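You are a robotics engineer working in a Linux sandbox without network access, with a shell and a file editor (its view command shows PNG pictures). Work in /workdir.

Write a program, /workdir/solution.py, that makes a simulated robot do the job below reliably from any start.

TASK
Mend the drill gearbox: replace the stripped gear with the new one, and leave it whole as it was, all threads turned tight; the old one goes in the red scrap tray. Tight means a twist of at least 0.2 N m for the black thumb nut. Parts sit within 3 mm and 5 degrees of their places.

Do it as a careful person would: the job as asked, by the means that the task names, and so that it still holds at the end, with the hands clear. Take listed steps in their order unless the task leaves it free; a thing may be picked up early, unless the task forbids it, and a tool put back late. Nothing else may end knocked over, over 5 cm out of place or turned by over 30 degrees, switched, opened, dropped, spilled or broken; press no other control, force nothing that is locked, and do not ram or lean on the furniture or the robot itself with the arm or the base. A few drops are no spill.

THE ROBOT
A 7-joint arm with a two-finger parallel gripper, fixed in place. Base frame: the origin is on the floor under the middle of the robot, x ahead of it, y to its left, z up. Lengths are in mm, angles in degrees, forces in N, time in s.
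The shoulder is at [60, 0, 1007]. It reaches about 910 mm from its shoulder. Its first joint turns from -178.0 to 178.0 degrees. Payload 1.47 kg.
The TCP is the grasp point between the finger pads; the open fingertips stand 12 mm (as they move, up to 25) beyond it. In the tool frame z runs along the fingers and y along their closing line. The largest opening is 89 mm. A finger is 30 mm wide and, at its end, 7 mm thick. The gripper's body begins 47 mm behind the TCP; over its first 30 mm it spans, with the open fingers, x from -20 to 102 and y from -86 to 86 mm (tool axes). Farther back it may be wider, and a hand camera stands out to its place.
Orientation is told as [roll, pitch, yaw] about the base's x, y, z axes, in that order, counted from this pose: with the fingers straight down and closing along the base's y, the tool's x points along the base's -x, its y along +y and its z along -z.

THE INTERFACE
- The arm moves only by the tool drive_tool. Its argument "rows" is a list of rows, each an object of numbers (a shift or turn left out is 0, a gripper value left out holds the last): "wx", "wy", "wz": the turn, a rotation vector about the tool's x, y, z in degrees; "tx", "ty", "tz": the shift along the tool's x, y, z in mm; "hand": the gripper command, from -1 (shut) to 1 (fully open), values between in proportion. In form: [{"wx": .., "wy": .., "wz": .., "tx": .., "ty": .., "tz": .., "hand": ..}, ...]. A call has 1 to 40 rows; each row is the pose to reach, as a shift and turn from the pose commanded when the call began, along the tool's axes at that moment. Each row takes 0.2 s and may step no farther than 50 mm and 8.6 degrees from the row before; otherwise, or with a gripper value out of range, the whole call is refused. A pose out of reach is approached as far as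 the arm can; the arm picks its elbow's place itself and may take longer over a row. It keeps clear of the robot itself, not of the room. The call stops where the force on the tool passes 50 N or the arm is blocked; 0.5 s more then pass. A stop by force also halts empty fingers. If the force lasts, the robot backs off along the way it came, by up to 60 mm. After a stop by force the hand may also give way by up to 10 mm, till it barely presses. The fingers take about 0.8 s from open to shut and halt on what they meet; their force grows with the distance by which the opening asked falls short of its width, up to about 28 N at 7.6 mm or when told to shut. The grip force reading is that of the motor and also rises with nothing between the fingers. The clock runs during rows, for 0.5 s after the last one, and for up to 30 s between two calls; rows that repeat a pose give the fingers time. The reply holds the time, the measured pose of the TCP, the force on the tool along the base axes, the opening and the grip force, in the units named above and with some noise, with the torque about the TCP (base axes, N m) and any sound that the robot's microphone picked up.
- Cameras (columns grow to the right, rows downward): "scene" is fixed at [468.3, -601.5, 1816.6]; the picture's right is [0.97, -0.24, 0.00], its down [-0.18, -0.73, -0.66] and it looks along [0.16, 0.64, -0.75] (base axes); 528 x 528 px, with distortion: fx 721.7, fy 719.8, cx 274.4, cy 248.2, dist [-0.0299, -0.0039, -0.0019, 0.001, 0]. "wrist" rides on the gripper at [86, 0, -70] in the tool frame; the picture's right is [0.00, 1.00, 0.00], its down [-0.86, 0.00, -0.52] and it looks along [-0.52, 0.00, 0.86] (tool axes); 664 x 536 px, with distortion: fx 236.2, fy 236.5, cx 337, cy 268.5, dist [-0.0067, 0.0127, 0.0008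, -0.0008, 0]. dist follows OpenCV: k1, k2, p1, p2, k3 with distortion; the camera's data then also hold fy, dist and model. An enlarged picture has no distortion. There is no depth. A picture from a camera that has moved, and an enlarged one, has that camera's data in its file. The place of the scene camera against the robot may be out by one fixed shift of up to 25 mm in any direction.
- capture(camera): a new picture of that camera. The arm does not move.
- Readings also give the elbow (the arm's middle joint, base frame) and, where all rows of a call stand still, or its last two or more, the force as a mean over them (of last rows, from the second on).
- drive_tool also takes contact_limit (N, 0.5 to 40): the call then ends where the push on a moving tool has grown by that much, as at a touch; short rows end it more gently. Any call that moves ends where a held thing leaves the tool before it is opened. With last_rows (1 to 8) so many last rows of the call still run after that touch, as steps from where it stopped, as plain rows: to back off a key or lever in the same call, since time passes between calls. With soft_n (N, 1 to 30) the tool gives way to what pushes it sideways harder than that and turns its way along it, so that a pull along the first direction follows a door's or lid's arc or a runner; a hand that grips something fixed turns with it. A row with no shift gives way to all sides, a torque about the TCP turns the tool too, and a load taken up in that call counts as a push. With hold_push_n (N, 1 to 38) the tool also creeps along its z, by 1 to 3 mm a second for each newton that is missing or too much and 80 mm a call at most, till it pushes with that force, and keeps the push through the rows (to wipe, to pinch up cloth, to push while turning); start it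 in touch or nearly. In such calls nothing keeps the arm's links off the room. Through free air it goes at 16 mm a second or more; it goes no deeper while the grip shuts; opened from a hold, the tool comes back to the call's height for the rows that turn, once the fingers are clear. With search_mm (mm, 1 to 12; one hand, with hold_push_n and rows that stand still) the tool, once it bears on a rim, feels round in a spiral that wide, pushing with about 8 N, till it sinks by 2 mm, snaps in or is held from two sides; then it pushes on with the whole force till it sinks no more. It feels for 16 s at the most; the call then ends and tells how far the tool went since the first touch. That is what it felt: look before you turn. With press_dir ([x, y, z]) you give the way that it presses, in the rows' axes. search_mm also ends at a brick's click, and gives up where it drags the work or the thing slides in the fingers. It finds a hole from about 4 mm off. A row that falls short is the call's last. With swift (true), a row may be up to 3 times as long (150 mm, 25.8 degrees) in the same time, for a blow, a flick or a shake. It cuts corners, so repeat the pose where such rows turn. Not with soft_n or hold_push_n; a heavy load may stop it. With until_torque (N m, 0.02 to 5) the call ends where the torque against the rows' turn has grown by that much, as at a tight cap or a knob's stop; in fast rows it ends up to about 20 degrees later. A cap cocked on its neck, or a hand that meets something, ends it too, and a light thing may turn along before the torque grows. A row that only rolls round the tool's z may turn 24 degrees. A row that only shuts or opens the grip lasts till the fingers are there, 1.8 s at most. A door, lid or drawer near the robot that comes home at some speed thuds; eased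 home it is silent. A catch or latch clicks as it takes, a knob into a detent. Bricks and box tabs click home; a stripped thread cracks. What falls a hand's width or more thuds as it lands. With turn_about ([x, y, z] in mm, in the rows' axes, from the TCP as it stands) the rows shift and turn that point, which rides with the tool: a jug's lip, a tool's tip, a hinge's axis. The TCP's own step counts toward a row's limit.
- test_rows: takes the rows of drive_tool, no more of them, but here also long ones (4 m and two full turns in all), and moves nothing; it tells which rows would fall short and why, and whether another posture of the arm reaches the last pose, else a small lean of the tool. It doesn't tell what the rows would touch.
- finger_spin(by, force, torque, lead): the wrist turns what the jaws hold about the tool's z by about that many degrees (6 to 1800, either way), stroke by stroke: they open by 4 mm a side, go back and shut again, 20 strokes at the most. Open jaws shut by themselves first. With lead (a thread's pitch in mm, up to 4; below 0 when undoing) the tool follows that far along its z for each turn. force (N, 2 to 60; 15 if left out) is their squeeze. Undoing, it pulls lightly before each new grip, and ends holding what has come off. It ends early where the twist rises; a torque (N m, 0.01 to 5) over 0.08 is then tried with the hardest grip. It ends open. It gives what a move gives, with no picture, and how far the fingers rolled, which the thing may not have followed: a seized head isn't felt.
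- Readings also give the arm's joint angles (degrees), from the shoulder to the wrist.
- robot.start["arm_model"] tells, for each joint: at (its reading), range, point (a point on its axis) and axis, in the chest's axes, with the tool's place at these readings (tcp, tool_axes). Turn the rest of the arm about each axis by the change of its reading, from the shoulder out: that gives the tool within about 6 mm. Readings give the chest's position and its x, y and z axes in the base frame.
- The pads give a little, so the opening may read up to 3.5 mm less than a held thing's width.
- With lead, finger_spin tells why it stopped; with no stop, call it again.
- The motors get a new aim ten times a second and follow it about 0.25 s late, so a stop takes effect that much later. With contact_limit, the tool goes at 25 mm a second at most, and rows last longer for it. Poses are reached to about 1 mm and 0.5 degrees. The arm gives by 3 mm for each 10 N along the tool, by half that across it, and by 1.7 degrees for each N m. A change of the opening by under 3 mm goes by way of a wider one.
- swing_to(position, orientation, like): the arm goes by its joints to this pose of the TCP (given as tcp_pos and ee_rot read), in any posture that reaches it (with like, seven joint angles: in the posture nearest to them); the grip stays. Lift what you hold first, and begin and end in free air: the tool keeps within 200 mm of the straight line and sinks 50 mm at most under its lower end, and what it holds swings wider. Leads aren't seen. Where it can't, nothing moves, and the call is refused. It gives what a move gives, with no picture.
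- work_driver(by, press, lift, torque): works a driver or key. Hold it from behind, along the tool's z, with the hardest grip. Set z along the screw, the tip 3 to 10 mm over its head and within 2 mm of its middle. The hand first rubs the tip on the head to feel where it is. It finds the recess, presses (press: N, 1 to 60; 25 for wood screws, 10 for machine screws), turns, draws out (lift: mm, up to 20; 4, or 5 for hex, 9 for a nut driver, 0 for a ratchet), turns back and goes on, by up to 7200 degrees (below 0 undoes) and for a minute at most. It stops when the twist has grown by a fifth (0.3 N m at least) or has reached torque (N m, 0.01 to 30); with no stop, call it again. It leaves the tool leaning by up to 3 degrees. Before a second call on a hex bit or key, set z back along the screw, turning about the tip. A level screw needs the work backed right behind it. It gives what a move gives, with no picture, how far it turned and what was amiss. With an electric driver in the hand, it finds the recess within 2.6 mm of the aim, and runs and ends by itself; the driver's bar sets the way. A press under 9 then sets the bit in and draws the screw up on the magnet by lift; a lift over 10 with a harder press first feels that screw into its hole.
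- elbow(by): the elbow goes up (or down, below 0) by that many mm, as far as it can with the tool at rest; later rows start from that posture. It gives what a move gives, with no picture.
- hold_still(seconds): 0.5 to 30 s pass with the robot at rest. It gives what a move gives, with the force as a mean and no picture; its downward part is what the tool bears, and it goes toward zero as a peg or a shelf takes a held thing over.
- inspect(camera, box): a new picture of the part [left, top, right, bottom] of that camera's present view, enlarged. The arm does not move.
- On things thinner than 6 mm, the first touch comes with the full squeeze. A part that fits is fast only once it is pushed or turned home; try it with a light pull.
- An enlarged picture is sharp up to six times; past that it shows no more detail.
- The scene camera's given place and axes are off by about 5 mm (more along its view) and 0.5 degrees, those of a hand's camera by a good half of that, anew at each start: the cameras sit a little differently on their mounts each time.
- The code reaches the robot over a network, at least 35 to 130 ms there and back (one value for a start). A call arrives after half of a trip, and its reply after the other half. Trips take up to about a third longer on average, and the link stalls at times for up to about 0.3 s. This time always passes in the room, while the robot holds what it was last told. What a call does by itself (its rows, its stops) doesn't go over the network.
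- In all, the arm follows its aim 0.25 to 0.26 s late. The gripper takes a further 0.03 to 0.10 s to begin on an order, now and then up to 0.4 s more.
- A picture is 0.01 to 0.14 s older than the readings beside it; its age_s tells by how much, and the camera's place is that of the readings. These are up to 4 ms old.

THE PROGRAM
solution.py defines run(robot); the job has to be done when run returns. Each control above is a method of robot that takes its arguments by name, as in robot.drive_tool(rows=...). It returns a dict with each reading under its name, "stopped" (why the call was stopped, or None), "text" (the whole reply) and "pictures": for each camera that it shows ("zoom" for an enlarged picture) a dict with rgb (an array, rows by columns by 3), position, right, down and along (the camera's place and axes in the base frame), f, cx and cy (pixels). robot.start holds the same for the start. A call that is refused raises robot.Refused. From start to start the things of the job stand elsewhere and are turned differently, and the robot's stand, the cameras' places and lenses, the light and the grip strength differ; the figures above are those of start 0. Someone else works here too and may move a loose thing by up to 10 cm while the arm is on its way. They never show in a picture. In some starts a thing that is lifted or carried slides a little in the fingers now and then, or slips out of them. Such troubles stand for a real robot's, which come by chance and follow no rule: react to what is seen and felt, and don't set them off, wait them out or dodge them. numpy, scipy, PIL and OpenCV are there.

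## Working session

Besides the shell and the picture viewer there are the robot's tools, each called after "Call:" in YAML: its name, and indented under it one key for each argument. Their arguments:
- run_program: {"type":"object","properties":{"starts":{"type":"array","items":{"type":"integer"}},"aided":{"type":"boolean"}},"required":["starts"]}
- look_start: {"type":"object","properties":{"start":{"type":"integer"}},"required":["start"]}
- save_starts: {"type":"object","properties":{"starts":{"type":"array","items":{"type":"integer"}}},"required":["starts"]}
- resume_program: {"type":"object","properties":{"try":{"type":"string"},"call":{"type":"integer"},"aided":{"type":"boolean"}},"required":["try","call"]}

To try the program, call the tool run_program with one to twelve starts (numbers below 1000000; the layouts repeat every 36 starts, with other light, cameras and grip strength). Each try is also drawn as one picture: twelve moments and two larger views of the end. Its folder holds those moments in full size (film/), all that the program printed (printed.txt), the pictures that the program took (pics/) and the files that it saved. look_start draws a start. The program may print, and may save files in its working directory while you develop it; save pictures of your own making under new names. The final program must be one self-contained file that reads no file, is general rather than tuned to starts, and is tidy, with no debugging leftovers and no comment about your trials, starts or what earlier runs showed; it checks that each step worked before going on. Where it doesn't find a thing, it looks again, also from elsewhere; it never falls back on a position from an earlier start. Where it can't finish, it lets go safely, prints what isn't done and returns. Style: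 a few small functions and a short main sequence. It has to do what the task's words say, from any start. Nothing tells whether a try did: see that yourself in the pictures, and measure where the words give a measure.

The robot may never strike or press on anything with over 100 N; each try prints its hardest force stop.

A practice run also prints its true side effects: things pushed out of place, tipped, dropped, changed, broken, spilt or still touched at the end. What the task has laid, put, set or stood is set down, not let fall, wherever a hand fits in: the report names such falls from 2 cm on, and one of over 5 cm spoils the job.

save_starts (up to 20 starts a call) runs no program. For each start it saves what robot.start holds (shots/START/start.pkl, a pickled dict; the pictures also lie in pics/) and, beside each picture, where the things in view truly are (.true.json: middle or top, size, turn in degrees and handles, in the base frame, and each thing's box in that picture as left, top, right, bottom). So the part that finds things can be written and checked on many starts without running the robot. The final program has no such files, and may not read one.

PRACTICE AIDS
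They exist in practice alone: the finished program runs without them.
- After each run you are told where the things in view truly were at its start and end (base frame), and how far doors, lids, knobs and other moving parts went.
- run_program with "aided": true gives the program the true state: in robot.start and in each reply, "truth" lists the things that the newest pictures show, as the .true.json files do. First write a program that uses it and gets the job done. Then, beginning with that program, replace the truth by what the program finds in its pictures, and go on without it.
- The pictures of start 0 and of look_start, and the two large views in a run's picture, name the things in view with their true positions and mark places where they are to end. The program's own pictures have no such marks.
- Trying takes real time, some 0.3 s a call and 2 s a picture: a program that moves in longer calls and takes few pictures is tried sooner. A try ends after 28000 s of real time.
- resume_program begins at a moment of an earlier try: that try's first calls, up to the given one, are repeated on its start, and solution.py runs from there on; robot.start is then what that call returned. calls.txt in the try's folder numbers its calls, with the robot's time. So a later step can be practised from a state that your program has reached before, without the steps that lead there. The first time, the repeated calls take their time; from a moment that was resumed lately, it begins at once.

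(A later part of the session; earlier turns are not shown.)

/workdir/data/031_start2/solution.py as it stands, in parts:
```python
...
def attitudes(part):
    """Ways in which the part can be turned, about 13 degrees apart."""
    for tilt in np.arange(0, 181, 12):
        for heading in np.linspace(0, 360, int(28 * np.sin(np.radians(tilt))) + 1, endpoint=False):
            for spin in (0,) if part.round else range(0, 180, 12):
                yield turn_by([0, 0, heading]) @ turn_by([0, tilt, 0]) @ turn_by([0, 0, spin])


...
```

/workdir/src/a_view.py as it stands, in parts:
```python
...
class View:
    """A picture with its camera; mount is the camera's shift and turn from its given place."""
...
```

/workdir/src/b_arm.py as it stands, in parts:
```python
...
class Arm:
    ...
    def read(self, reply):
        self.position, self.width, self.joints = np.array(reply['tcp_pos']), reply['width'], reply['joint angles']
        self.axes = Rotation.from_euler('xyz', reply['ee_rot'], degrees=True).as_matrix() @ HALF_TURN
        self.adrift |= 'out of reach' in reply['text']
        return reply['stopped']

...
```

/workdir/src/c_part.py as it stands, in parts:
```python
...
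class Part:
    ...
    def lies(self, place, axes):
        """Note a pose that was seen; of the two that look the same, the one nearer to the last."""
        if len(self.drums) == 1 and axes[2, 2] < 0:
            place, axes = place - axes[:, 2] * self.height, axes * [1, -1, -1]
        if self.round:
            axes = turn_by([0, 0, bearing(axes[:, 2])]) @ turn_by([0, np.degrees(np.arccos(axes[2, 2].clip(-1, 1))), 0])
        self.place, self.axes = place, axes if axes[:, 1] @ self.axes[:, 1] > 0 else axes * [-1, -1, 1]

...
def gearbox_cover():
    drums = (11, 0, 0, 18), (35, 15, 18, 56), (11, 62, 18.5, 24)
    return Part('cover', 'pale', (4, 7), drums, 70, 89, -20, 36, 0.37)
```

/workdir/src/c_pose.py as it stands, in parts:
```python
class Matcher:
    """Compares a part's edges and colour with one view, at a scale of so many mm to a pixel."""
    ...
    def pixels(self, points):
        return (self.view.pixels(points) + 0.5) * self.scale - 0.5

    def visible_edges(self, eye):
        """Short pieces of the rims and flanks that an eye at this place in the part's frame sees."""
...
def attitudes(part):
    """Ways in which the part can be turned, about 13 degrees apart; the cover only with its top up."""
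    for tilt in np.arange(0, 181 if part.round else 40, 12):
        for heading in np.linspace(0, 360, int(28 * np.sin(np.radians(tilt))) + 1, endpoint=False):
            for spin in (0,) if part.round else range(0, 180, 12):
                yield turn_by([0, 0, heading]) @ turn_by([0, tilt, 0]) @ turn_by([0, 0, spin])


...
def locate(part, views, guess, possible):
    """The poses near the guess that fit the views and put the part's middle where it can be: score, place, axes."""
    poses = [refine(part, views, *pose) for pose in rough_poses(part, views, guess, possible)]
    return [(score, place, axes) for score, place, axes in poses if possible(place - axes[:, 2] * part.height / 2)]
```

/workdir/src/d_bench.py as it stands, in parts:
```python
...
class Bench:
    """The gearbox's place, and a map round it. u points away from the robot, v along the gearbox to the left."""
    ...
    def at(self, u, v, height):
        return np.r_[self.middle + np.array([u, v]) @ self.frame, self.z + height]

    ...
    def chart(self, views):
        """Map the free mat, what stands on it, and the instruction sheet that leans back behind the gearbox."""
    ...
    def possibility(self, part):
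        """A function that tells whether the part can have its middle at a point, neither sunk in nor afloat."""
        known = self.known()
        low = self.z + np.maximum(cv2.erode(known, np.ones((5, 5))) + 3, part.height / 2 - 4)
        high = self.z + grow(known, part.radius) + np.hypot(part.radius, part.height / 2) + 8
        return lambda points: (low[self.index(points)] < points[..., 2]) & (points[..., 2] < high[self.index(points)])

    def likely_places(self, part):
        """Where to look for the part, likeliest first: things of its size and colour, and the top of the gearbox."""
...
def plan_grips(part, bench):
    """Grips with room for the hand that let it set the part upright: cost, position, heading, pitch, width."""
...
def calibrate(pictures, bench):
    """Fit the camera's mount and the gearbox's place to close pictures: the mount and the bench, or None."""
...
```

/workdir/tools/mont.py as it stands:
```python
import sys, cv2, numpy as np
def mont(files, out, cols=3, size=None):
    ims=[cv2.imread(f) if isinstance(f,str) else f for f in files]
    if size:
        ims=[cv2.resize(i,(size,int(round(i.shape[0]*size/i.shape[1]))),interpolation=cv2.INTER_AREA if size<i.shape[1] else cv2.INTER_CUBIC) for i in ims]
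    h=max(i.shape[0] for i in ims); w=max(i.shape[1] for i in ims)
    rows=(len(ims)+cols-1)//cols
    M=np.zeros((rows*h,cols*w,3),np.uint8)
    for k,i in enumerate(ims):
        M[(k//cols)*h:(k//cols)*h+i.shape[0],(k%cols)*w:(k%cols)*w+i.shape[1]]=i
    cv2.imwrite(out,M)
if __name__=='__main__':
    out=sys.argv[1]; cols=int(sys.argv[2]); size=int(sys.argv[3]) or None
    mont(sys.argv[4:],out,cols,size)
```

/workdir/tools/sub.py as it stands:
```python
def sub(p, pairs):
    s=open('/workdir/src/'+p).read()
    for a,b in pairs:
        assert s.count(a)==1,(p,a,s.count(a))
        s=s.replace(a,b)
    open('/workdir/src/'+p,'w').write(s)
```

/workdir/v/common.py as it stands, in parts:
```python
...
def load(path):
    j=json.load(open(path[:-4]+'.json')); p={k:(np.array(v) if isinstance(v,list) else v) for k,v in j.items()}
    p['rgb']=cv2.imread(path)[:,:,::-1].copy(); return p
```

Call:
run_program:
  starts: [20,21,22,23,24,25,26,27,28,29,30,31]

```text
start 20: the program ran to its end; ended at 797 s after 433 calls; force stops 0; side effects: none; picture: runs/045_start20/film.png
truly, at the start (base frame, mm): new gear middle [530.0, -444.0, 754.0], turned -113.0 degrees; gearbox cover middle [580.0, -365.0, 858.0], turned -180.0 degrees; black thumb nut middle [641.0, -365.0, 875.0], turned -180.0 degrees; black thumb nut middle [519.0, -365.0, 875.0], turned -180.0 degrees; scrap top [402.0, -336.0, 744.0], turned 23.0 degrees
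truly, at the end (base frame, mm): gearbox cover middle [580.0, -364.0, 858.0], turned 180.0 degrees; black thumb nut middle [641.0, -365.0, 875.0], turned -173.0 degrees; black thumb nut middle [519.0, -365.0, 875.0], turned 117.0 degrees; stripped gear middle [400.0, -336.0, 758.0], turned 135.0 degrees; scrap top [402.0, -336.0, 744.0], turned 23.0 degrees; red scrap tray middle [402.0, -336.0, 752.0], turned 23.0 degrees; gearbox leaflet middle [579.0, -603.0, 873.0], turned 177.0 degrees; dry cell middle [240.0, -290.0, 765.0], turned -155.0 degrees

start 21: the program ran to its end; ended at 715 s after 376 calls; force stops 0; side effects: none; picture: runs/045_start21/film.png
truly, at the start (base frame, mm): new gear middle [390.0, -524.0, 754.0], turned 141.0 degrees; gearbox cover middle [491.0, -378.0, 858.0], turned -135.0 degrees; black thumb nut middle [535.0, -335.0, 875.0], turned -135.0 degrees; black thumb nut middle [448.0, -422.0, 875.0], turned -135.0 degrees; scrap top [293.0, -435.0, 744.0], turned -132.0 degrees; dry cell middle [198.0, -566.0, 765.0], turned -110.0 degrees; red scrap tray middle [293.0, -435.0, 752.0], turned -132.0 degrees
truly, at the end (base frame, mm): gearbox cover middle [492.0, -379.0, 858.0], turned -135.0 degrees; black thumb nut middle [535.0, -335.0, 875.0], turned 79.0 degrees; black thumb nut middle [448.0, -422.0, 875.0], turned 174.0 degrees; stripped gear middle [294.0, -430.0, 758.0], turned 118.0 degrees; scrap top [293.0, -435.0, 744.0], turned -132.0 degrees; red scrap tray middle [293.0, -435.0, 752.0], turned -132.0 degrees; gearbox leaflet middle [665.0, -527.0, 873.0], turned -131.0 degrees; dry cell middle [198.0, -566.0, 765.0], turned -110.0 degrees

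start 22: the program ran to its end; ended at 922 s after 488 calls; force stops 0; side effects: none; picture: runs/045_start22/film.png
truly, at the start (base frame, mm): new gear middle [233.0, 462.0, 754.0], turned 154.0 degrees; gearbox cover middle [308.0, 562.0, 858.0], turned -45.0 degrees; black thumb nut middle [264.0, 605.0, 875.0], turned -45.0 degrees; black thumb nut middle [351.0, 519.0, 875.0], turned -45.0 degrees; scrap top [364.0, 364.0, 744.0], turned -42.0 degrees; red scrap tray middle [364.0, 364.0, 752.0], turned -42.0 degrees
truly, at the end (base frame, mm): gearbox cover middle [309.0, 562.0, 858.0], turned -45.0 degrees; black thumb nut middle [264.0, 605.0, 875.0], turned 18.0 degrees; black thumb nut middle [351.0, 519.0, 875.0], turned -100.0 degrees; stripped gear middle [364.0, 363.0, 758.0], turned -131.0 degrees; scrap top [364.0, 364.0, 744.0], turned -42.0 degrees; red scrap tray middle [364.0, 364.0, 752.0], turned -42.0 degrees; dry cell middle [495.0, 269.0, 765.0], turned -20.0 degrees

start 23: the program ran to its end; ended at 699 s after 379 calls; force stops 0; side effects: none; picture: runs/045_start23/film.png
truly, at the start (base frame, mm): new gear middle [289.0, 595.0, 754.0], turned -86.0 degrees; gearbox cover middle [202.0, 527.0, 858.0], turned -45.0 degrees; black thumb nut middle [158.0, 570.0, 875.0], turned -45.0 degrees; black thumb nut middle [245.0, 484.0, 875.0], turned -45.0 degrees; scrap top [378.0, 389.0, 744.0], turned 166.0 degrees
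truly, at the end (base frame, mm): gearbox cover middle [201.0, 528.0, 858.0], turned -45.0 degrees; black thumb nut middle [158.0, 570.0, 875.0], turned 175.0 degrees; black thumb nut middle [245.0, 484.0, 875.0], turned -145.0 degrees; stripped gear middle [377.0, 387.0, 758.0], turned -125.0 degrees; scrap top [378.0, 389.0, 744.0], turned 166.0 degrees; red scrap tray middle [378.0, 389.0, 752.0], turned 166.0 degrees; dry cell middle [389.0, 233.0, 765.0], turned -20.0 degrees

start 24: the program ran to its end; ended at 722 s after 378 calls; force stops 0; side effects: none; picture: runs/045_start24/film.png
truly, at the start (base frame, mm): new gear middle [681.0, -5.0, 754.0], turned -145.0 degrees; gearbox cover middle [565.0, 130.0, 858.0], turned -90.0 degrees; black thumb nut middle [565.0, 191.0, 875.0], turned -90.0 degrees; black thumb nut middle [565.0, 69.0, 875.0], turned -90.0 degrees; scrap top [465.0, -50.0, 744.0], turned -87.0 degrees; red scrap tray middle [465.0, -50.0, 752.0], turned -87.0 degrees
truly, at the end (base frame, mm): gearbox cover middle [565.0, 130.0, 858.0], turned -90.0 degrees; black thumb nut middle [565.0, 191.0, 875.0], turned -84.0 degrees; black thumb nut middle [565.0, 69.0, 875.0], turned 85.0 degrees; stripped gear middle [463.0, -50.0, 758.0], turned 172.0 degrees; scrap top [465.0, -50.0, 744.0], turned -87.0 degrees; red scrap tray middle [465.0, -50.0, 752.0], turned -87.0 degrees; dry cell middle [490.0, -210.0, 765.0], turned -65.0 degrees

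start 25: the program ran to its end; ended at 1168 s after 607 calls; force stops 0; side effects: none; picture: runs/045_start25/film.png
truly, at the start (base frame, mm): new gear middle [529.0, 156.0, 754.0], turned -77.0 degrees; gearbox cover middle [665.0, 130.0, 858.0], turned -90.0 degrees; black thumb nut middle [665.0, 191.0, 875.0], turned -90.0 degrees; black thumb nut middle [665.0, 69.0, 875.0], turned -90.0 degrees; scrap top [565.0, -50.0, 744.0], turned -87.0 degrees; red scrap tray middle [565.0, -50.0, 752.0], turned -87.0 degrees
truly, at the end (base frame, mm): gearbox cover middle [665.0, 130.0, 858.0], turned -90.0 degrees; black thumb nut middle [665.0, 191.0, 875.0], turned -90.0 degrees; black thumb nut middle [665.0, 69.0, 875.0], turned 165.0 degrees; stripped gear middle [563.0, -47.0, 758.0], turned 174.0 degrees; scrap top [565.0, -50.0, 744.0], turned -87.0 degrees; red scrap tray middle [565.0, -50.0, 752.0], turned -87.0 degrees; gearbox leaflet middle [924.0, 117.0, 873.0], turned -87.0 degrees; dry cell middle [590.0, -210.0, 765.0], turned -65.0 degrees

start 26: the program ran to its end; ended at 732 s after 381 calls; force stops 0; side effects: none; picture: runs/045_start26/film.png
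truly, at the start (base frame, mm): new gear middle [683.0, -72.0, 754.0], turned -62.0 degrees; gearbox cover middle [665.0, 180.0, 858.0], turned -90.0 degrees; black thumb nut middle [665.0, 241.0, 875.0], turned -90.0 degrees; black thumb nut middle [665.0, 119.0, 875.0], turned -90.0 degrees; scrap top [565.0, 0.0, 744.0], turned -87.0 degrees
truly, at the end (base frame, mm): gearbox cover middle [666.0, 180.0, 858.0], turned -90.0 degrees; black thumb nut middle [665.0, 241.0, 875.0], turned -106.0 degrees; black thumb nut middle [665.0, 119.0, 875.0], turned 74.0 degrees; stripped gear middle [562.0, -1.0, 758.0], turned 179.0 degrees; scrap top [565.0, 0.0, 744.0], turned -87.0 degrees; red scrap tray middle [565.0, 0.0, 752.0], turned -87.0 degrees; dry cell middle [590.0, -160.0, 765.0], turned -65.0 degrees; gearbox leaflet middle [948.0, 175.0, 873.0], turned -95.0 degrees

start 27: the program ran to its end; ended at 826 s after 441 calls; force stops 0; side effects: none; picture: runs/045_start27/film.png
truly, at the start (base frame, mm): new gear middle [547.0, 95.0, 754.0], turned -179.0 degrees; gearbox cover middle [665.0, 230.0, 858.0], turned -90.0 degrees; black thumb nut middle [665.0, 291.0, 875.0], turned -90.0 degrees; black thumb nut middle [665.0, 169.0, 875.0], turned -90.0 degrees; scrap top [725.0, 56.0, 744.0], turned -147.0 degrees; dry cell middle [590.0, -110.0, 765.0], turned -65.0 degrees; lamp head middle [575.0, -200.0, 758.0], turned 90.0 degrees; dry cell middle [680.0, -105.0, 765.0], turned -90.0 degrees
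truly, at the end (base frame, mm): gearbox cover middle [665.0, 231.0, 858.0], turned -90.0 degrees; black thumb nut middle [665.0, 291.0, 875.0], turned -86.0 degrees; black thumb nut middle [665.0, 169.0, 875.0], turned -169.0 degrees; stripped gear middle [723.0, 57.0, 758.0], turned -176.0 degrees; scrap top [725.0, 56.0, 744.0], turned -147.0 degrees; red scrap tray middle [725.0, 56.0, 752.0], turned -147.0 degrees; gearbox leaflet middle [928.0, 192.0, 873.0], turned -87.0 degrees; dry cell middle [590.0, -110.0, 765.0], turned -65.0 degrees

start 28: the program ran to its end; ended at 779 s after 406 calls; force stops 0; side effects: none; picture: runs/045_start28/film.png
truly, at the start (base frame, mm): new gear middle [451.0, 466.0, 754.0], turned 110.0 degrees; gearbox cover middle [484.0, 315.0, 858.0], turned -45.0 degrees; black thumb nut middle [441.0, 358.0, 875.0], turned -45.0 degrees; black thumb nut middle [528.0, 272.0, 875.0], turned -45.0 degrees; scrap top [664.0, 206.0, 744.0], turned -53.0 degrees
truly, at the end (base frame, mm): gearbox cover middle [484.0, 316.0, 858.0], turned -45.0 degrees; black thumb nut middle [441.0, 358.0, 875.0], turned -55.0 degrees; black thumb nut middle [528.0, 272.0, 875.0], turned -148.0 degrees; stripped gear middle [660.0, 206.0, 758.0], turned 19.0 degrees; scrap top [664.0, 206.0, 744.0], turned -53.0 degrees; red scrap tray middle [664.0, 206.0, 752.0], turned -53.0 degrees; gearbox leaflet middle [686.0, 489.0, 873.0], turned -46.0 degrees; dry cell middle [672.0, 21.0, 765.0], turned -20.0 degrees

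start 29: the program ran to its end; ended at 756 s after 395 calls; force stops 0; side effects: none; picture: runs/045_start29/film.png
truly, at the start (base frame, mm): new gear middle [799.0, 74.0, 754.0], turned 7.0 degrees; gearbox cover middle [665.0, 230.0, 858.0], turned -90.0 degrees; black thumb nut middle [665.0, 291.0, 875.0], turned -90.0 degrees; black thumb nut middle [665.0, 169.0, 875.0], turned -90.0 degrees; scrap top [565.0, 50.0, 744.0], turned -87.0 degrees
truly, at the end (base frame, mm): gearbox cover middle [666.0, 231.0, 858.0], turned -90.0 degrees; black thumb nut middle [665.0, 291.0, 876.0], turned -77.0 degrees; black thumb nut middle [665.0, 169.0, 875.0], turned -156.0 degrees; stripped gear middle [561.0, 50.0, 758.0], turned -175.0 degrees; scrap top [565.0, 50.0, 744.0], turned -87.0 degrees; red scrap tray middle [565.0, 50.0, 752.0], turned -87.0 degrees; dry cell middle [590.0, -110.0, 765.0], turned -65.0 degrees

start 30: the program ran to its end; ended at 699 s after 378 calls; force stops 0; side effects: none; picture: runs/045_start30/film.png
truly, at the start (base frame, mm): new gear middle [557.0, 8.0, 754.0], turned 49.0 degrees; gearbox cover middle [615.0, 180.0, 858.0], turned -90.0 degrees; black thumb nut middle [615.0, 241.0, 875.0], turned -90.0 degrees; black thumb nut middle [615.0, 119.0, 875.0], turned -90.0 degrees; scrap top [732.0, 118.0, 744.0], turned 165.0 degrees
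truly, at the end (base frame, mm): gearbox cover middle [616.0, 181.0, 858.0], turned -90.0 degrees; black thumb nut middle [615.0, 241.0, 875.0], turned -86.0 degrees; black thumb nut middle [615.0, 119.0, 875.0], turned 98.0 degrees; stripped gear middle [730.0, 118.0, 758.0], turned -170.0 degrees; scrap top [732.0, 118.0, 744.0], turned 165.0 degrees; red scrap tray middle [732.0, 118.0, 752.0], turned 165.0 degrees; dry cell middle [540.0, -160.0, 765.0], turned -65.0 degrees

start 31: the program ran to its end; ended at 421 s after 203 calls; force stops 0; side effects: none; picture: runs/045_start31/film.png
truly, at the start (base frame, mm): new gear middle [503.0, 119.0, 754.0], turned 101.0 degrees; gearbox cover middle [615.0, 130.0, 858.0], turned -90.0 degrees; black thumb nut middle [615.0, 191.0, 875.0], turned -90.0 degrees; black thumb nut middle [615.0, 69.0, 875.0], turned -90.0 degrees; scrap top [593.0, -85.0, 744.0], turned 21.0 degrees
truly, at the end (base frame, mm): new gear middle [503.0, 119.0, 754.0], turned 101.0 degrees; double gear middle [615.0, 112.0, 837.0], turned -90.0 degrees; nylon bush middle [615.0, 146.0, 852.0], turned -90.0 degrees; gearbox cover middle [575.0, 375.0, 769.0], turned 158.0 degrees; black thumb nut middle [538.0, 256.0, 747.0], turned -107.0 degrees; black thumb nut middle [513.0, 28.0, 747.0], turned -107.0 degrees; stripped gear middle [615.0, 146.0, 832.0], turned -90.0 degrees; scrap top [593.0, -85.0, 744.0], turned 21.0 degrees; red scrap tray middle [593.0, -85.0, 752.0], turned 21.0 degrees; gearbox leaflet middle [848.0, 41.0, 873.0], turned -88.0 degrees; dry cell middle [540.0, -210.0, 765.0], turned -65.0 degrees
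Stopped: the cover was not found. Not done: open gearbox, scrap stripped gear, fit gears, close gearbox
```

View /workdir/runs/045_start31/film.png

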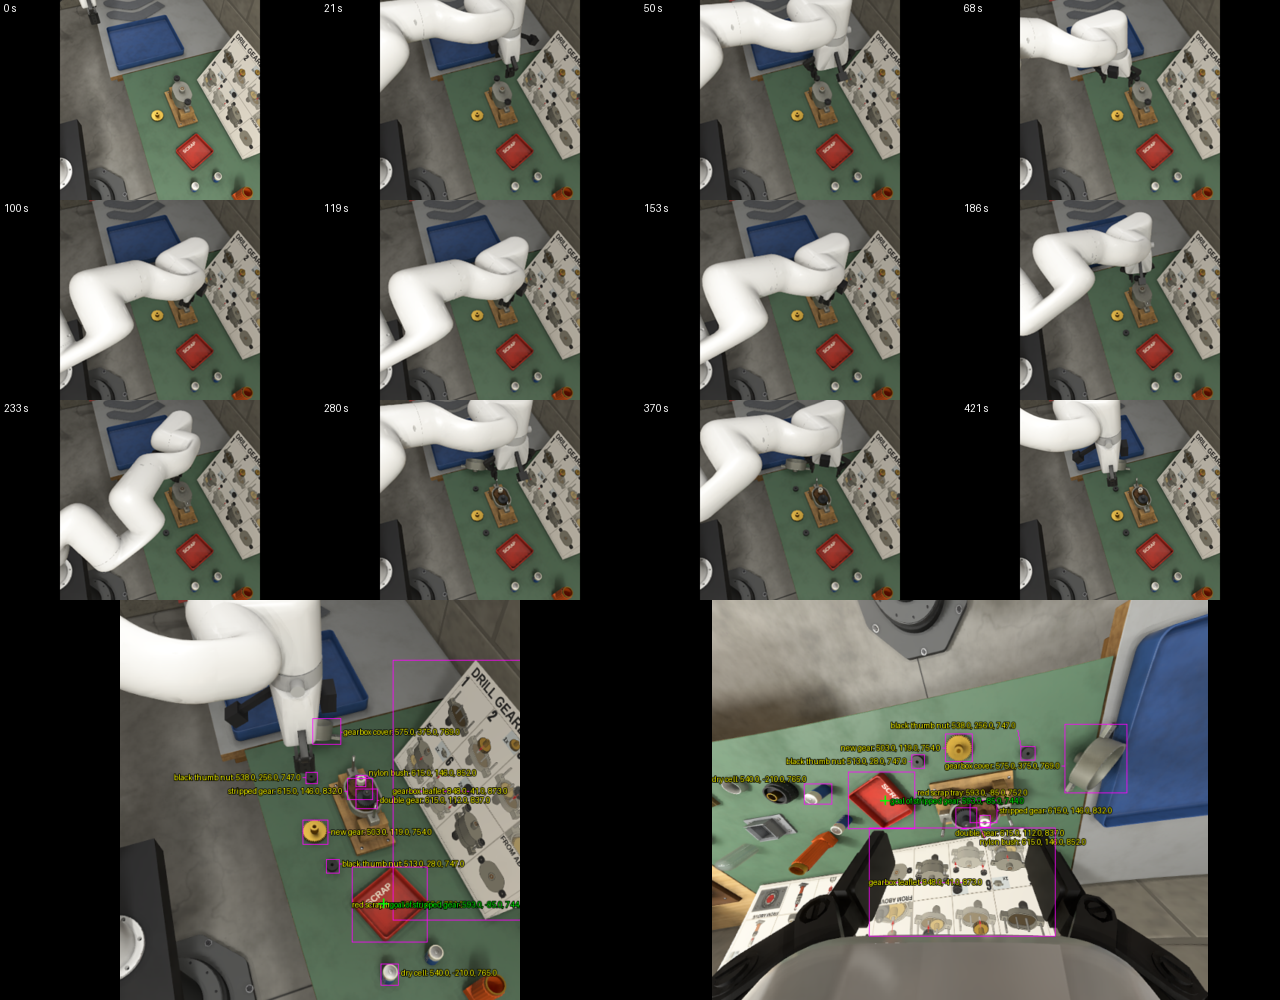

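```bash
cd /workdir; cp solution.py data/solution_045.py; cp -r runs/045_start31 data/; sed -n '118,140p' runs/045_start31/calls.txt | cut -c1-200; ls runs/045_start31/pics | tr '\n' ' '; echo; grep -n finger_spin runs/045_start29/calls.txt | cut -c1-250
```

```text
118 249.2 s drive_tool
119 250.6 s drive_tool
120 252.0 s drive_tool
121 253.1 s drive_tool
122 255.6 s drive_tool
123 257.3 s drive_tool
124 258.9 s drive_tool
125 263.1 s drive_tool
126 265.7 s drive_tool
127 267.3 s drive_tool
128 269.3 s drive_tool
129 270.2 s swing_to
130 271.2 s drive_tool
131 272.2 s hold_still
132 272.3 s inspect
133 273.2 s drive_tool
134 274.2 s drive_tool
135 276.4 s swing_to
136 280.0 s drive_tool
137 281.1 s hold_still
138 281.2 s capture
139 284.4 s drive_tool
140 285.5 s hold_still
000_scene.json 000_scene.png 000_wrist.json 000_wrist.png 008_wrist.json 008_wrist.png 012_zoom.json 012_zoom.png 016_zoom.json 016_zoom.png 019_zoom.json 019_zoom.png 023_zoom.json 023_zoom.png 026_zoom.json 026_zoom.png 030_zoom.json 030_zoom.png 033_zoom.json 033_zoom.png 042_wrist.json 042_wrist.png 046_wrist.json 046_wrist.png 049_wrist.json 049_wrist.png 053_zoom.json 053_zoom.png 057_zoom.json 057_zoom.png 060_zoom.json 060_zoom.png 064_zoom.json 064_zoom.png 162_zoom.json 162_zoom.png 169_wrist.json 169_wrist.png 172_wrist.json 172_wrist.png 175_wrist.json 175_wrist.png 178_zoom.json 178_zoom.png 182_zoom.json 182_zoom.png 185_zoom.json 185_zoom.png 188_zoom.json 188_zoom.png 192_zoom.json 192_zoom.png 195_zoom.json 195_zoom.png 198_zoom.json 198_zoom.png 201_zoom.json 201_zoom.png 206_wrist.json 206_wrist.png 209_wrist.json 209_wrist.png 212_wrist.json 212_wrist.png 215_zoom.json 215_zoom.png 219_zoom.json 219_zoom.png 222_zoom.json 222_zoom.png 225_zoom.json 225_zoom.png 229_zoom.json 229_zoom.png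 232_zoom.json 232_zoom.png 235_zoom.json 235_zoom.png 238_zoom.json 238_zoom.png 
337:337 614.3 s finger_spin
338:338 626.5 s finger_spin
385:385 729.4 s finger_spin
386:386 743.0 s finger_spin
```

```bash
cd /workdir; cat dev/loop.py; cat tools/loc.py; cat v/common.py; cat runs/045_start31/pics/178_zoom.json | head -c 700; python3 tools/mont.py view/m.png 4 320 runs/045_start31/pics/1{78,82,85,88,92,95,98}_zoom.png runs/045_start31/pics/201_zoom.png
```

```text
# ---- practice only: self-made drops, recovered in closed loop ----
def run(robot):
    job = Job(robot); job.find_gearbox()
    bench, arm = job.bench, job.arm
    rng = np.random.default_rng(int(abs(arm.mount.sum()) * 1e6))
    def drop(part, near):
        job.rise()
        if near:
            target = arm.aim + np.r_[rng.normal(0, 9, 2), -5]
        else:
            spots = bench.cells[bench.mat & ~bench.within(70, 120) & (np.abs(bench.uv[..., 1]) < 190) & (bench.uv[..., 0] > -140) & (bench.sheet < -60)]
            spots = spots[(bench.roominess()(np.c_[spots, np.full(len(spots), bench.z + 0.1)][:, None]) >= 36) & (np.linalg.norm(spots - SHOULDER[:2], axis=1) < 720)]
            pitch = rng.choice([60, 75]) if part.round else 0
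            outline = np.vstack([hand_outline(arm.width, arm.width + 20), *part.faces(*part.held)])
            low = -(outline @ pitched(0, pitch)[2]).min() + rng.uniform(15, 45)
            _, target, heading = bench.best_pose(np.c_[spots, np.full(len(spots), bench.z + low)], azimuth(bench.middle) + TURNS, pitch, outline, rng.uniform(0, 3, len(spots)))
            job.travel(target, heading, pitch); arm.move(target, step=20)
        d = (target - arm.aim) @ tool_axes(arm.heading, arm.pose[4:])
        arm.read(robot.drive_tool(rows=[dict(tx=d[0] * k / 2, ty=d[1] * k / 2, tz=d[2] * k / 2, hand=hand(arm.width + 20)) for k in (1, 2)])); arm.accept()
        robot.hold_still(seconds=2); _say('DROP', part.name, 'near' if near else 'mat')
        raise Dropped
    plain = job.remove
    def test(part, loosen, put):
        todo = [rng.random() < (0.5 if not part.round else 0.7)]
        def take(part):
            loosen(part)
            if todo.pop() if todo else False: drop(part, rng.random() < (0.45 if part.round else 1) and part is not job.new)
        try: plain(part, take, put); _say('RESULT', part.name, 'ok')
        except Stuck as e:
            _say('RESULT', part.name, e); print(e)
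            if part.held is not None or part is job.cover: raise
    job.remove = test
    job.open_gearbox(); job.scrap_stripped_gear()
    test(job.new, job.fetch, job.park)
    job.survey()
import re,sys,glob,numpy as np,collections
H={'thumb nut':'black','cover':'gearbox cove','new gear':'new gear','double gear':'double','bush':'nylon','stripped gear':'stripped'}
T=collections.defaultdict(list);F=collections.defaultdict(list); seen=set()
for f in sum((glob.glob(a+'/log.txt') for a in sys.argv[1:]),[]):
    t=f.split('/')[-2]
    if t in seen: continue
    seen.add(t); L=open(f).read().split('\n')
    for i,l in enumerate(L):
        m=re.search(r'= locate (.*) guess .* score (\S+) middle \[(.*?)\] tilt (\d+)',l)
        if not m: continue
        p=np.array(m[3].split(),float)
        tr=[np.array(x.split(','),float) for x in re.findall(r"\('"+H[m[1]]+r"[^']*', \[(.*?)\]",' '.join(L[i-8:i]))]
        ok=any(np.linalg.norm(x-p)<8 for x in tr)
        (T if ok else F)[m[1]].append((float(m[2]),t,int(re.search(r'#(\d+)',L[i-1])[1]),int(m[4])))
for k in H: print(k,len(T[k]),'\n  true low',sorted(T[k])[:7],'\n  false high',sorted(F[k])[::-1][:5])
import pickle, json, numpy as np, cv2, sys
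sys.path.insert(0,'/workdir/tools'); from mont import mont
np.set_printoptions(precision=2, suppress=True, linewidth=200)
def start(i): return pickle.load(open(f'/workdir/shots/{i}/start.pkl','rb'))
def things(i):
    t=json.load(open(f'/workdir/shots/{i}/pics/000_scene.true.json'))['things']+json.load(open(f'/workdir/shots/{i}/pics/000_wrist.true.json'))['things']
    return t
def thing(i,n):
    for t in things(i):
        if t['name']==n: return t
def pixels(pic,P):
    d=np.asarray(P,float)-pic['position']
    z=np.maximum(d@pic['along'],1.0); x=d@pic['right']/z; y=d@pic['down']/z
    k1,k2,p1,p2,k3=pic.get('dist',np.zeros(5))
    r2=np.minimum(x*x+y*y,4.0); g=1+r2*(k1+r2*(k2+r2*k3))
    x,y=x*g+2*p1*x*y+p2*(r2+2*x*x), y*g+p1*(r2+2*y*y)+2*p2*x*y
    return np.stack([pic['cx']+pic['f']*x,pic['cy']+pic.get('fy',pic['f'])*y],-1)
def ortho(pic,c,z,half,step,yaw=0,img=None):
    a=np.arange(-half,half+step/2,step); U,V=np.meshgrid(-a,-a,indexing='ij')
    cs,sn=np.cos(np.radians(yaw)),np.sin(np.radians(yaw))
    P=np.stack([c[0]+cs*U-sn*V,c[1]+sn*U+cs*V,np.full_like(U,z)],-1)
    uv=pixels(pic,P).astype(np.float32)
    return cv2.remap(pic['rgb'] if img is None else img,uv[...,0],uv[...,1],cv2.INTER_LINEAR)
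def load(path):
    j=json.load(open(path[:-4]+'.json')); p={k:(np.array(v) if isinstance(v,list) else v) for k,v in j.items()}
    p['rgb']=cv2.imread(path)[:,:,::-1].copy(); return p
{"position": [506.4, 195.0, 1020.5], "right": [0.5256, 0.8507, -0.0022], "down": [0.7303, -0.4499, 0.514], "along": [0.4363, -0.2718, -0.8578], "f": 452.9, "cx": 337.1, "cy": 229.2, "age_s": 0.041}
```

View /workdir/view/m.png

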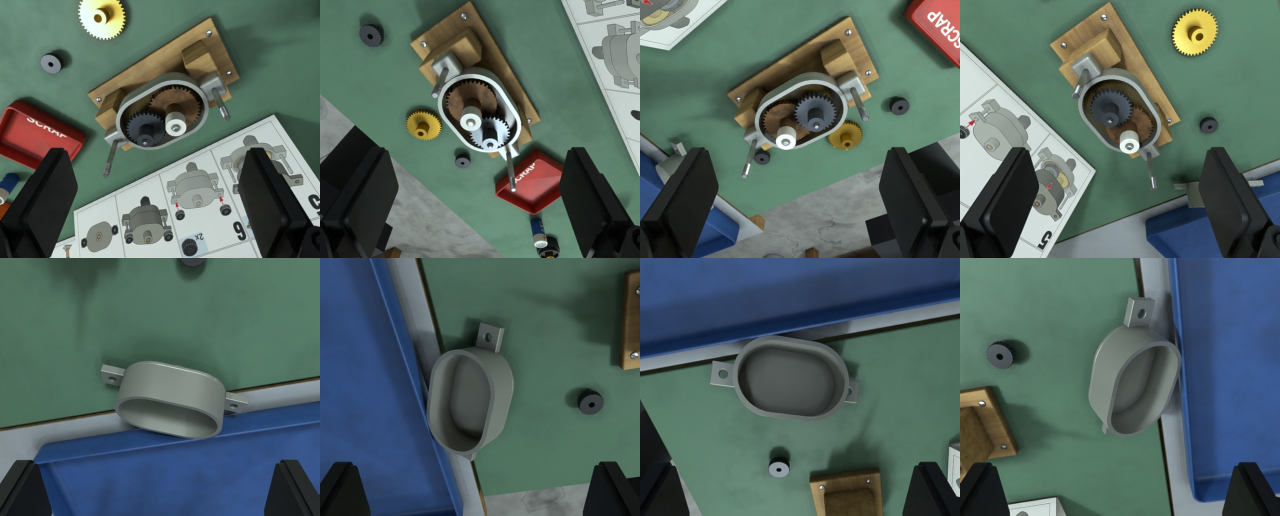

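```bash
cd /workdir; python3 - <<'E'
exec(open('/workdir/tools/sub.py').read())
sub('c_pose.py',[
('''    """Ways in which the part can be turned, about 13 degrees apart; the cover only with its top up."""
    for tilt in np.arange(0, 181 if part.round else 40, 12):
        for heading in np.linspace(0, 360, int(28 * np.sin(np.radians(tilt))) + 1, endpoint=False):
            for spin in (0,) if part.round else range(0, 180, 12):
''','''    """Ways in which the part can be turned, about 13 degrees apart."""
    for tilt in np.arange(0, 181, 12):
        for heading in np.linspace(0, 360, int(28 * np.sin(np.radians(tilt))) + 1, endpoint=False):
            for spin in (0,) if part.round else range(0, 180, 15):
''')])
E
cat > v/c31.py <<'E'
exec(open('/workdir/v/tries.py').read())
import time
P='/workdir/data/045_start31/pics/'
b=Bench(np.array([615.,130]),90)
close=[load(P+f'{n:03d}_zoom.png') for n in (12,16,19,23,26,30,33)]
m,b=calibrate(close,b); print(m,b.middle,b.z)
cover=gearbox_cover(); cover.axes=np.eye(3); cover.seat=b.at(0,0,145.8); b.parts=[cover]
b.chart([View(load(P+f'{n:03d}_wrist.png'),m) for n in (169,172,175)])
G=b.likely_places(cover); print(G)
for g,ns in zip(G,((178,182,185,188),(192,195,198,201))):
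    V=[View(load(P+f'{n:03d}_zoom.png'),m) for n in ns]
    t=time.time(); R=locate(cover,V,g,b.possibility(cover)); print('t',time.time()-t)
    for s,p,a in sorted(R,key=lambda r:-r[0]): print(f'{s:.2f}',p-a[:,2]*28,a[:,2],a[:,0])
s,p,a=max(R,key=lambda r:r[0]); ims=[]
for v in V:
    im=v.picture['rgb'].copy(); M=Matcher(cover,v,p,3)
    for e in v.pixels(p+M.visible_edges((v.position-p)@a)@a.T): cv2.line(im,tuple(np.int32(e[0])),tuple(np.int32(e[1])),(255,0,0),2)
    ims.append(cv2.resize(im,None,fx=.5,fy=.5,interpolation=cv2.INTER_AREA))
cv2.imwrite('/workdir/view/m.png',np.hstack(ims)[:,:,::-1]); pickle.dump((p,a),open('/workdir/view/c31.pkl','wb'))
cover.lies(p,a); b.chart(b.views)
for pl in sorted(plan_grips(cover,b),key=lambda x:x[0])[:8]: print(pl)
E
python3 v/c31.py
```

```text
[ 3.58  1.1  -1.05  0.06 -0.28  0.13] [613.61 129.67] 739.4493239488669
[array([578.02, 381.72, 767.45]), array([505.59, 117.84, 767.45]), array([ 388.07, -205.97,  767.45]), array([388.84, 271.03, 767.45]), array([385.32, -49.96, 767.45]), array([385.47,  46.04, 767.45]), array([385.64, 145.04, 767.45]), array([613.61, 129.67, 849.45])]
t 62.829437494277954
0.03 [611.57 379.16 810.48] [-0.89 -0.4   0.2 ] [ 0.11 -0.62 -0.78]
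0.01 [518.79 346.09 811.87] [ 0.98 -0.02  0.2 ] [-0.12  0.73  0.67]
-0.00 [533.89 392.1  766.26] [-0.99 -0.12 -0.02] [ 0.09 -0.67 -0.74]
-0.01 [587.93 386.98 768.45] [0.98 0.19 0.05] [-0.17  0.72  0.67]
t 54.87504816055298
0.00 [460.08  61.1  765.2 ] [-0.03  0.03  1.  ] [ 1.   -0.03  0.03]
0.00 [460.08  61.1  765.2 ] [0.38 0.01 0.92] [ 0.92 -0.04 -0.38]
0.00 [460.08  61.1  765.2 ] [0.19 0.37 0.91] [ 0.49  0.77 -0.42]
0.00 [460.08  61.1  765.2 ] [-0.22  0.38  0.9 ] [-0.42  0.79 -0.44]
0.00 [460.08  61.1  765.2 ] [-0.43  0.04  0.9 ] [-0.9   0.01 -0.43]
0.00 [460.08  61.1  765.2 ] [-0.24 -0.32  0.92] [-0.47 -0.79 -0.4 ]
(np.float64(16.978931975159252), array([459.55,  61.63, 802.92]), np.float64(133.37745641186376), np.int64(0), 22)
(np.float64(16.978931975159252), array([459.55,  61.63, 802.92]), np.float64(-46.62254358813623), np.int64(0), 22)
(np.float64(20.578931975159254), array([451.31,  70.36, 802.92]), np.float64(133.37745641186376), np.int64(0), 22)
(np.float64(20.578931975159254), array([451.31,  70.36, 802.92]), np.float64(-46.62254358813623), np.int64(0), 22)
(np.float64(20.676936909272477), array([459.55,  61.63, 802.92]), np.float64(148.37745641186376), np.int64(0), 22)
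(np.float64(20.676936909272477), array([459.55,  61.63, 802.92]), np.float64(-31.62254358813623), np.int64(0), 22)
(np.float64(20.7209338958567), array([459.55,  61.63, 802.92]), np.float64(118.37745641186378), np.int64(0), 22)
(np.float64(20.7209338958567), array([459.55,  61.63, 802.92]), np.float64(-61.62254358813623), np.int64(0), 22)
```

View /workdir/view/m.png

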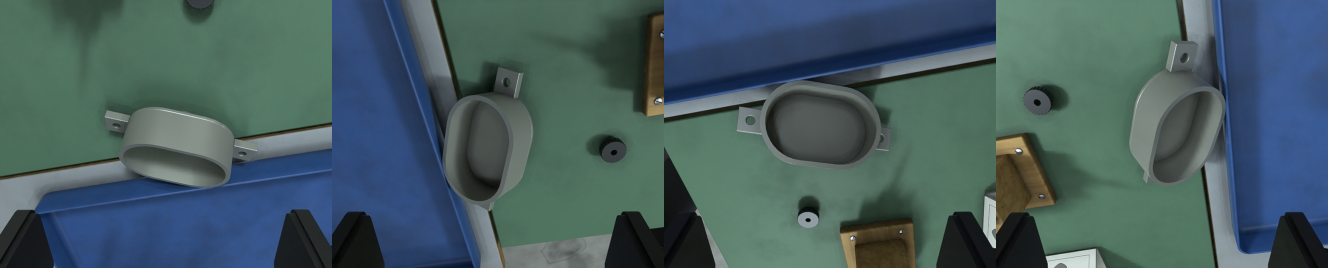

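```bash
cd /workdir; sed -i 's/for g,ns in zip(G,/for g,ns in zip((G[-1],G[0]),/' v/c31.py; python3 v/c31.py | sed 's/np.float64//g; s/np.int64//g; s/array//g' | tail -n +3
```

```text
t 53.2152304649353
-0.04 [666.27  76.39 867.2 ] [-0.9  -0.11 -0.42] [ 0.19 -0.97 -0.17]
-0.09 [651.91  86.82 897.04] [-0.45  0.11 -0.89] [ 0.05 -0.99 -0.14]
-0.09 [648.73 115.47 874.72] [-0.86  0.07 -0.5 ] [-0.42 -0.67  0.62]
-0.12 [670.3   79.79 884.61] [-0.5   0.08 -0.86] [ 0.18 -0.96 -0.2 ]
-0.12 [652.33  99.34 890.72] [ 0.87 -0.14  0.48] [ 0.38  0.81 -0.45]
-0.21 [662.81 101.28 866.88] [-0.11 -0.11 -0.99] [ 0.04 -0.99  0.11]
t 54.7472620010376
0.23 [573.3  374.74 767.68] [-0.3  -0.49 -0.82] [ 0.92 -0.37 -0.12]
0.16 [571.87 367.55 766.03] [-0.3  -0.67 -0.68] [ 0.92 -0.4  -0.02]
0.10 [579.17 384.85 780.63] [0.29 0.51 0.81] [-0.88  0.47  0.02]
0.06 [572.66 368.86 777.76] [-0.23 -0.96  0.14] [ 0.73 -0.27 -0.63]
0.02 [575.77 371.88 784.04] [-0.01 -0.69  0.72] [ 0.84 -0.39 -0.37]
```

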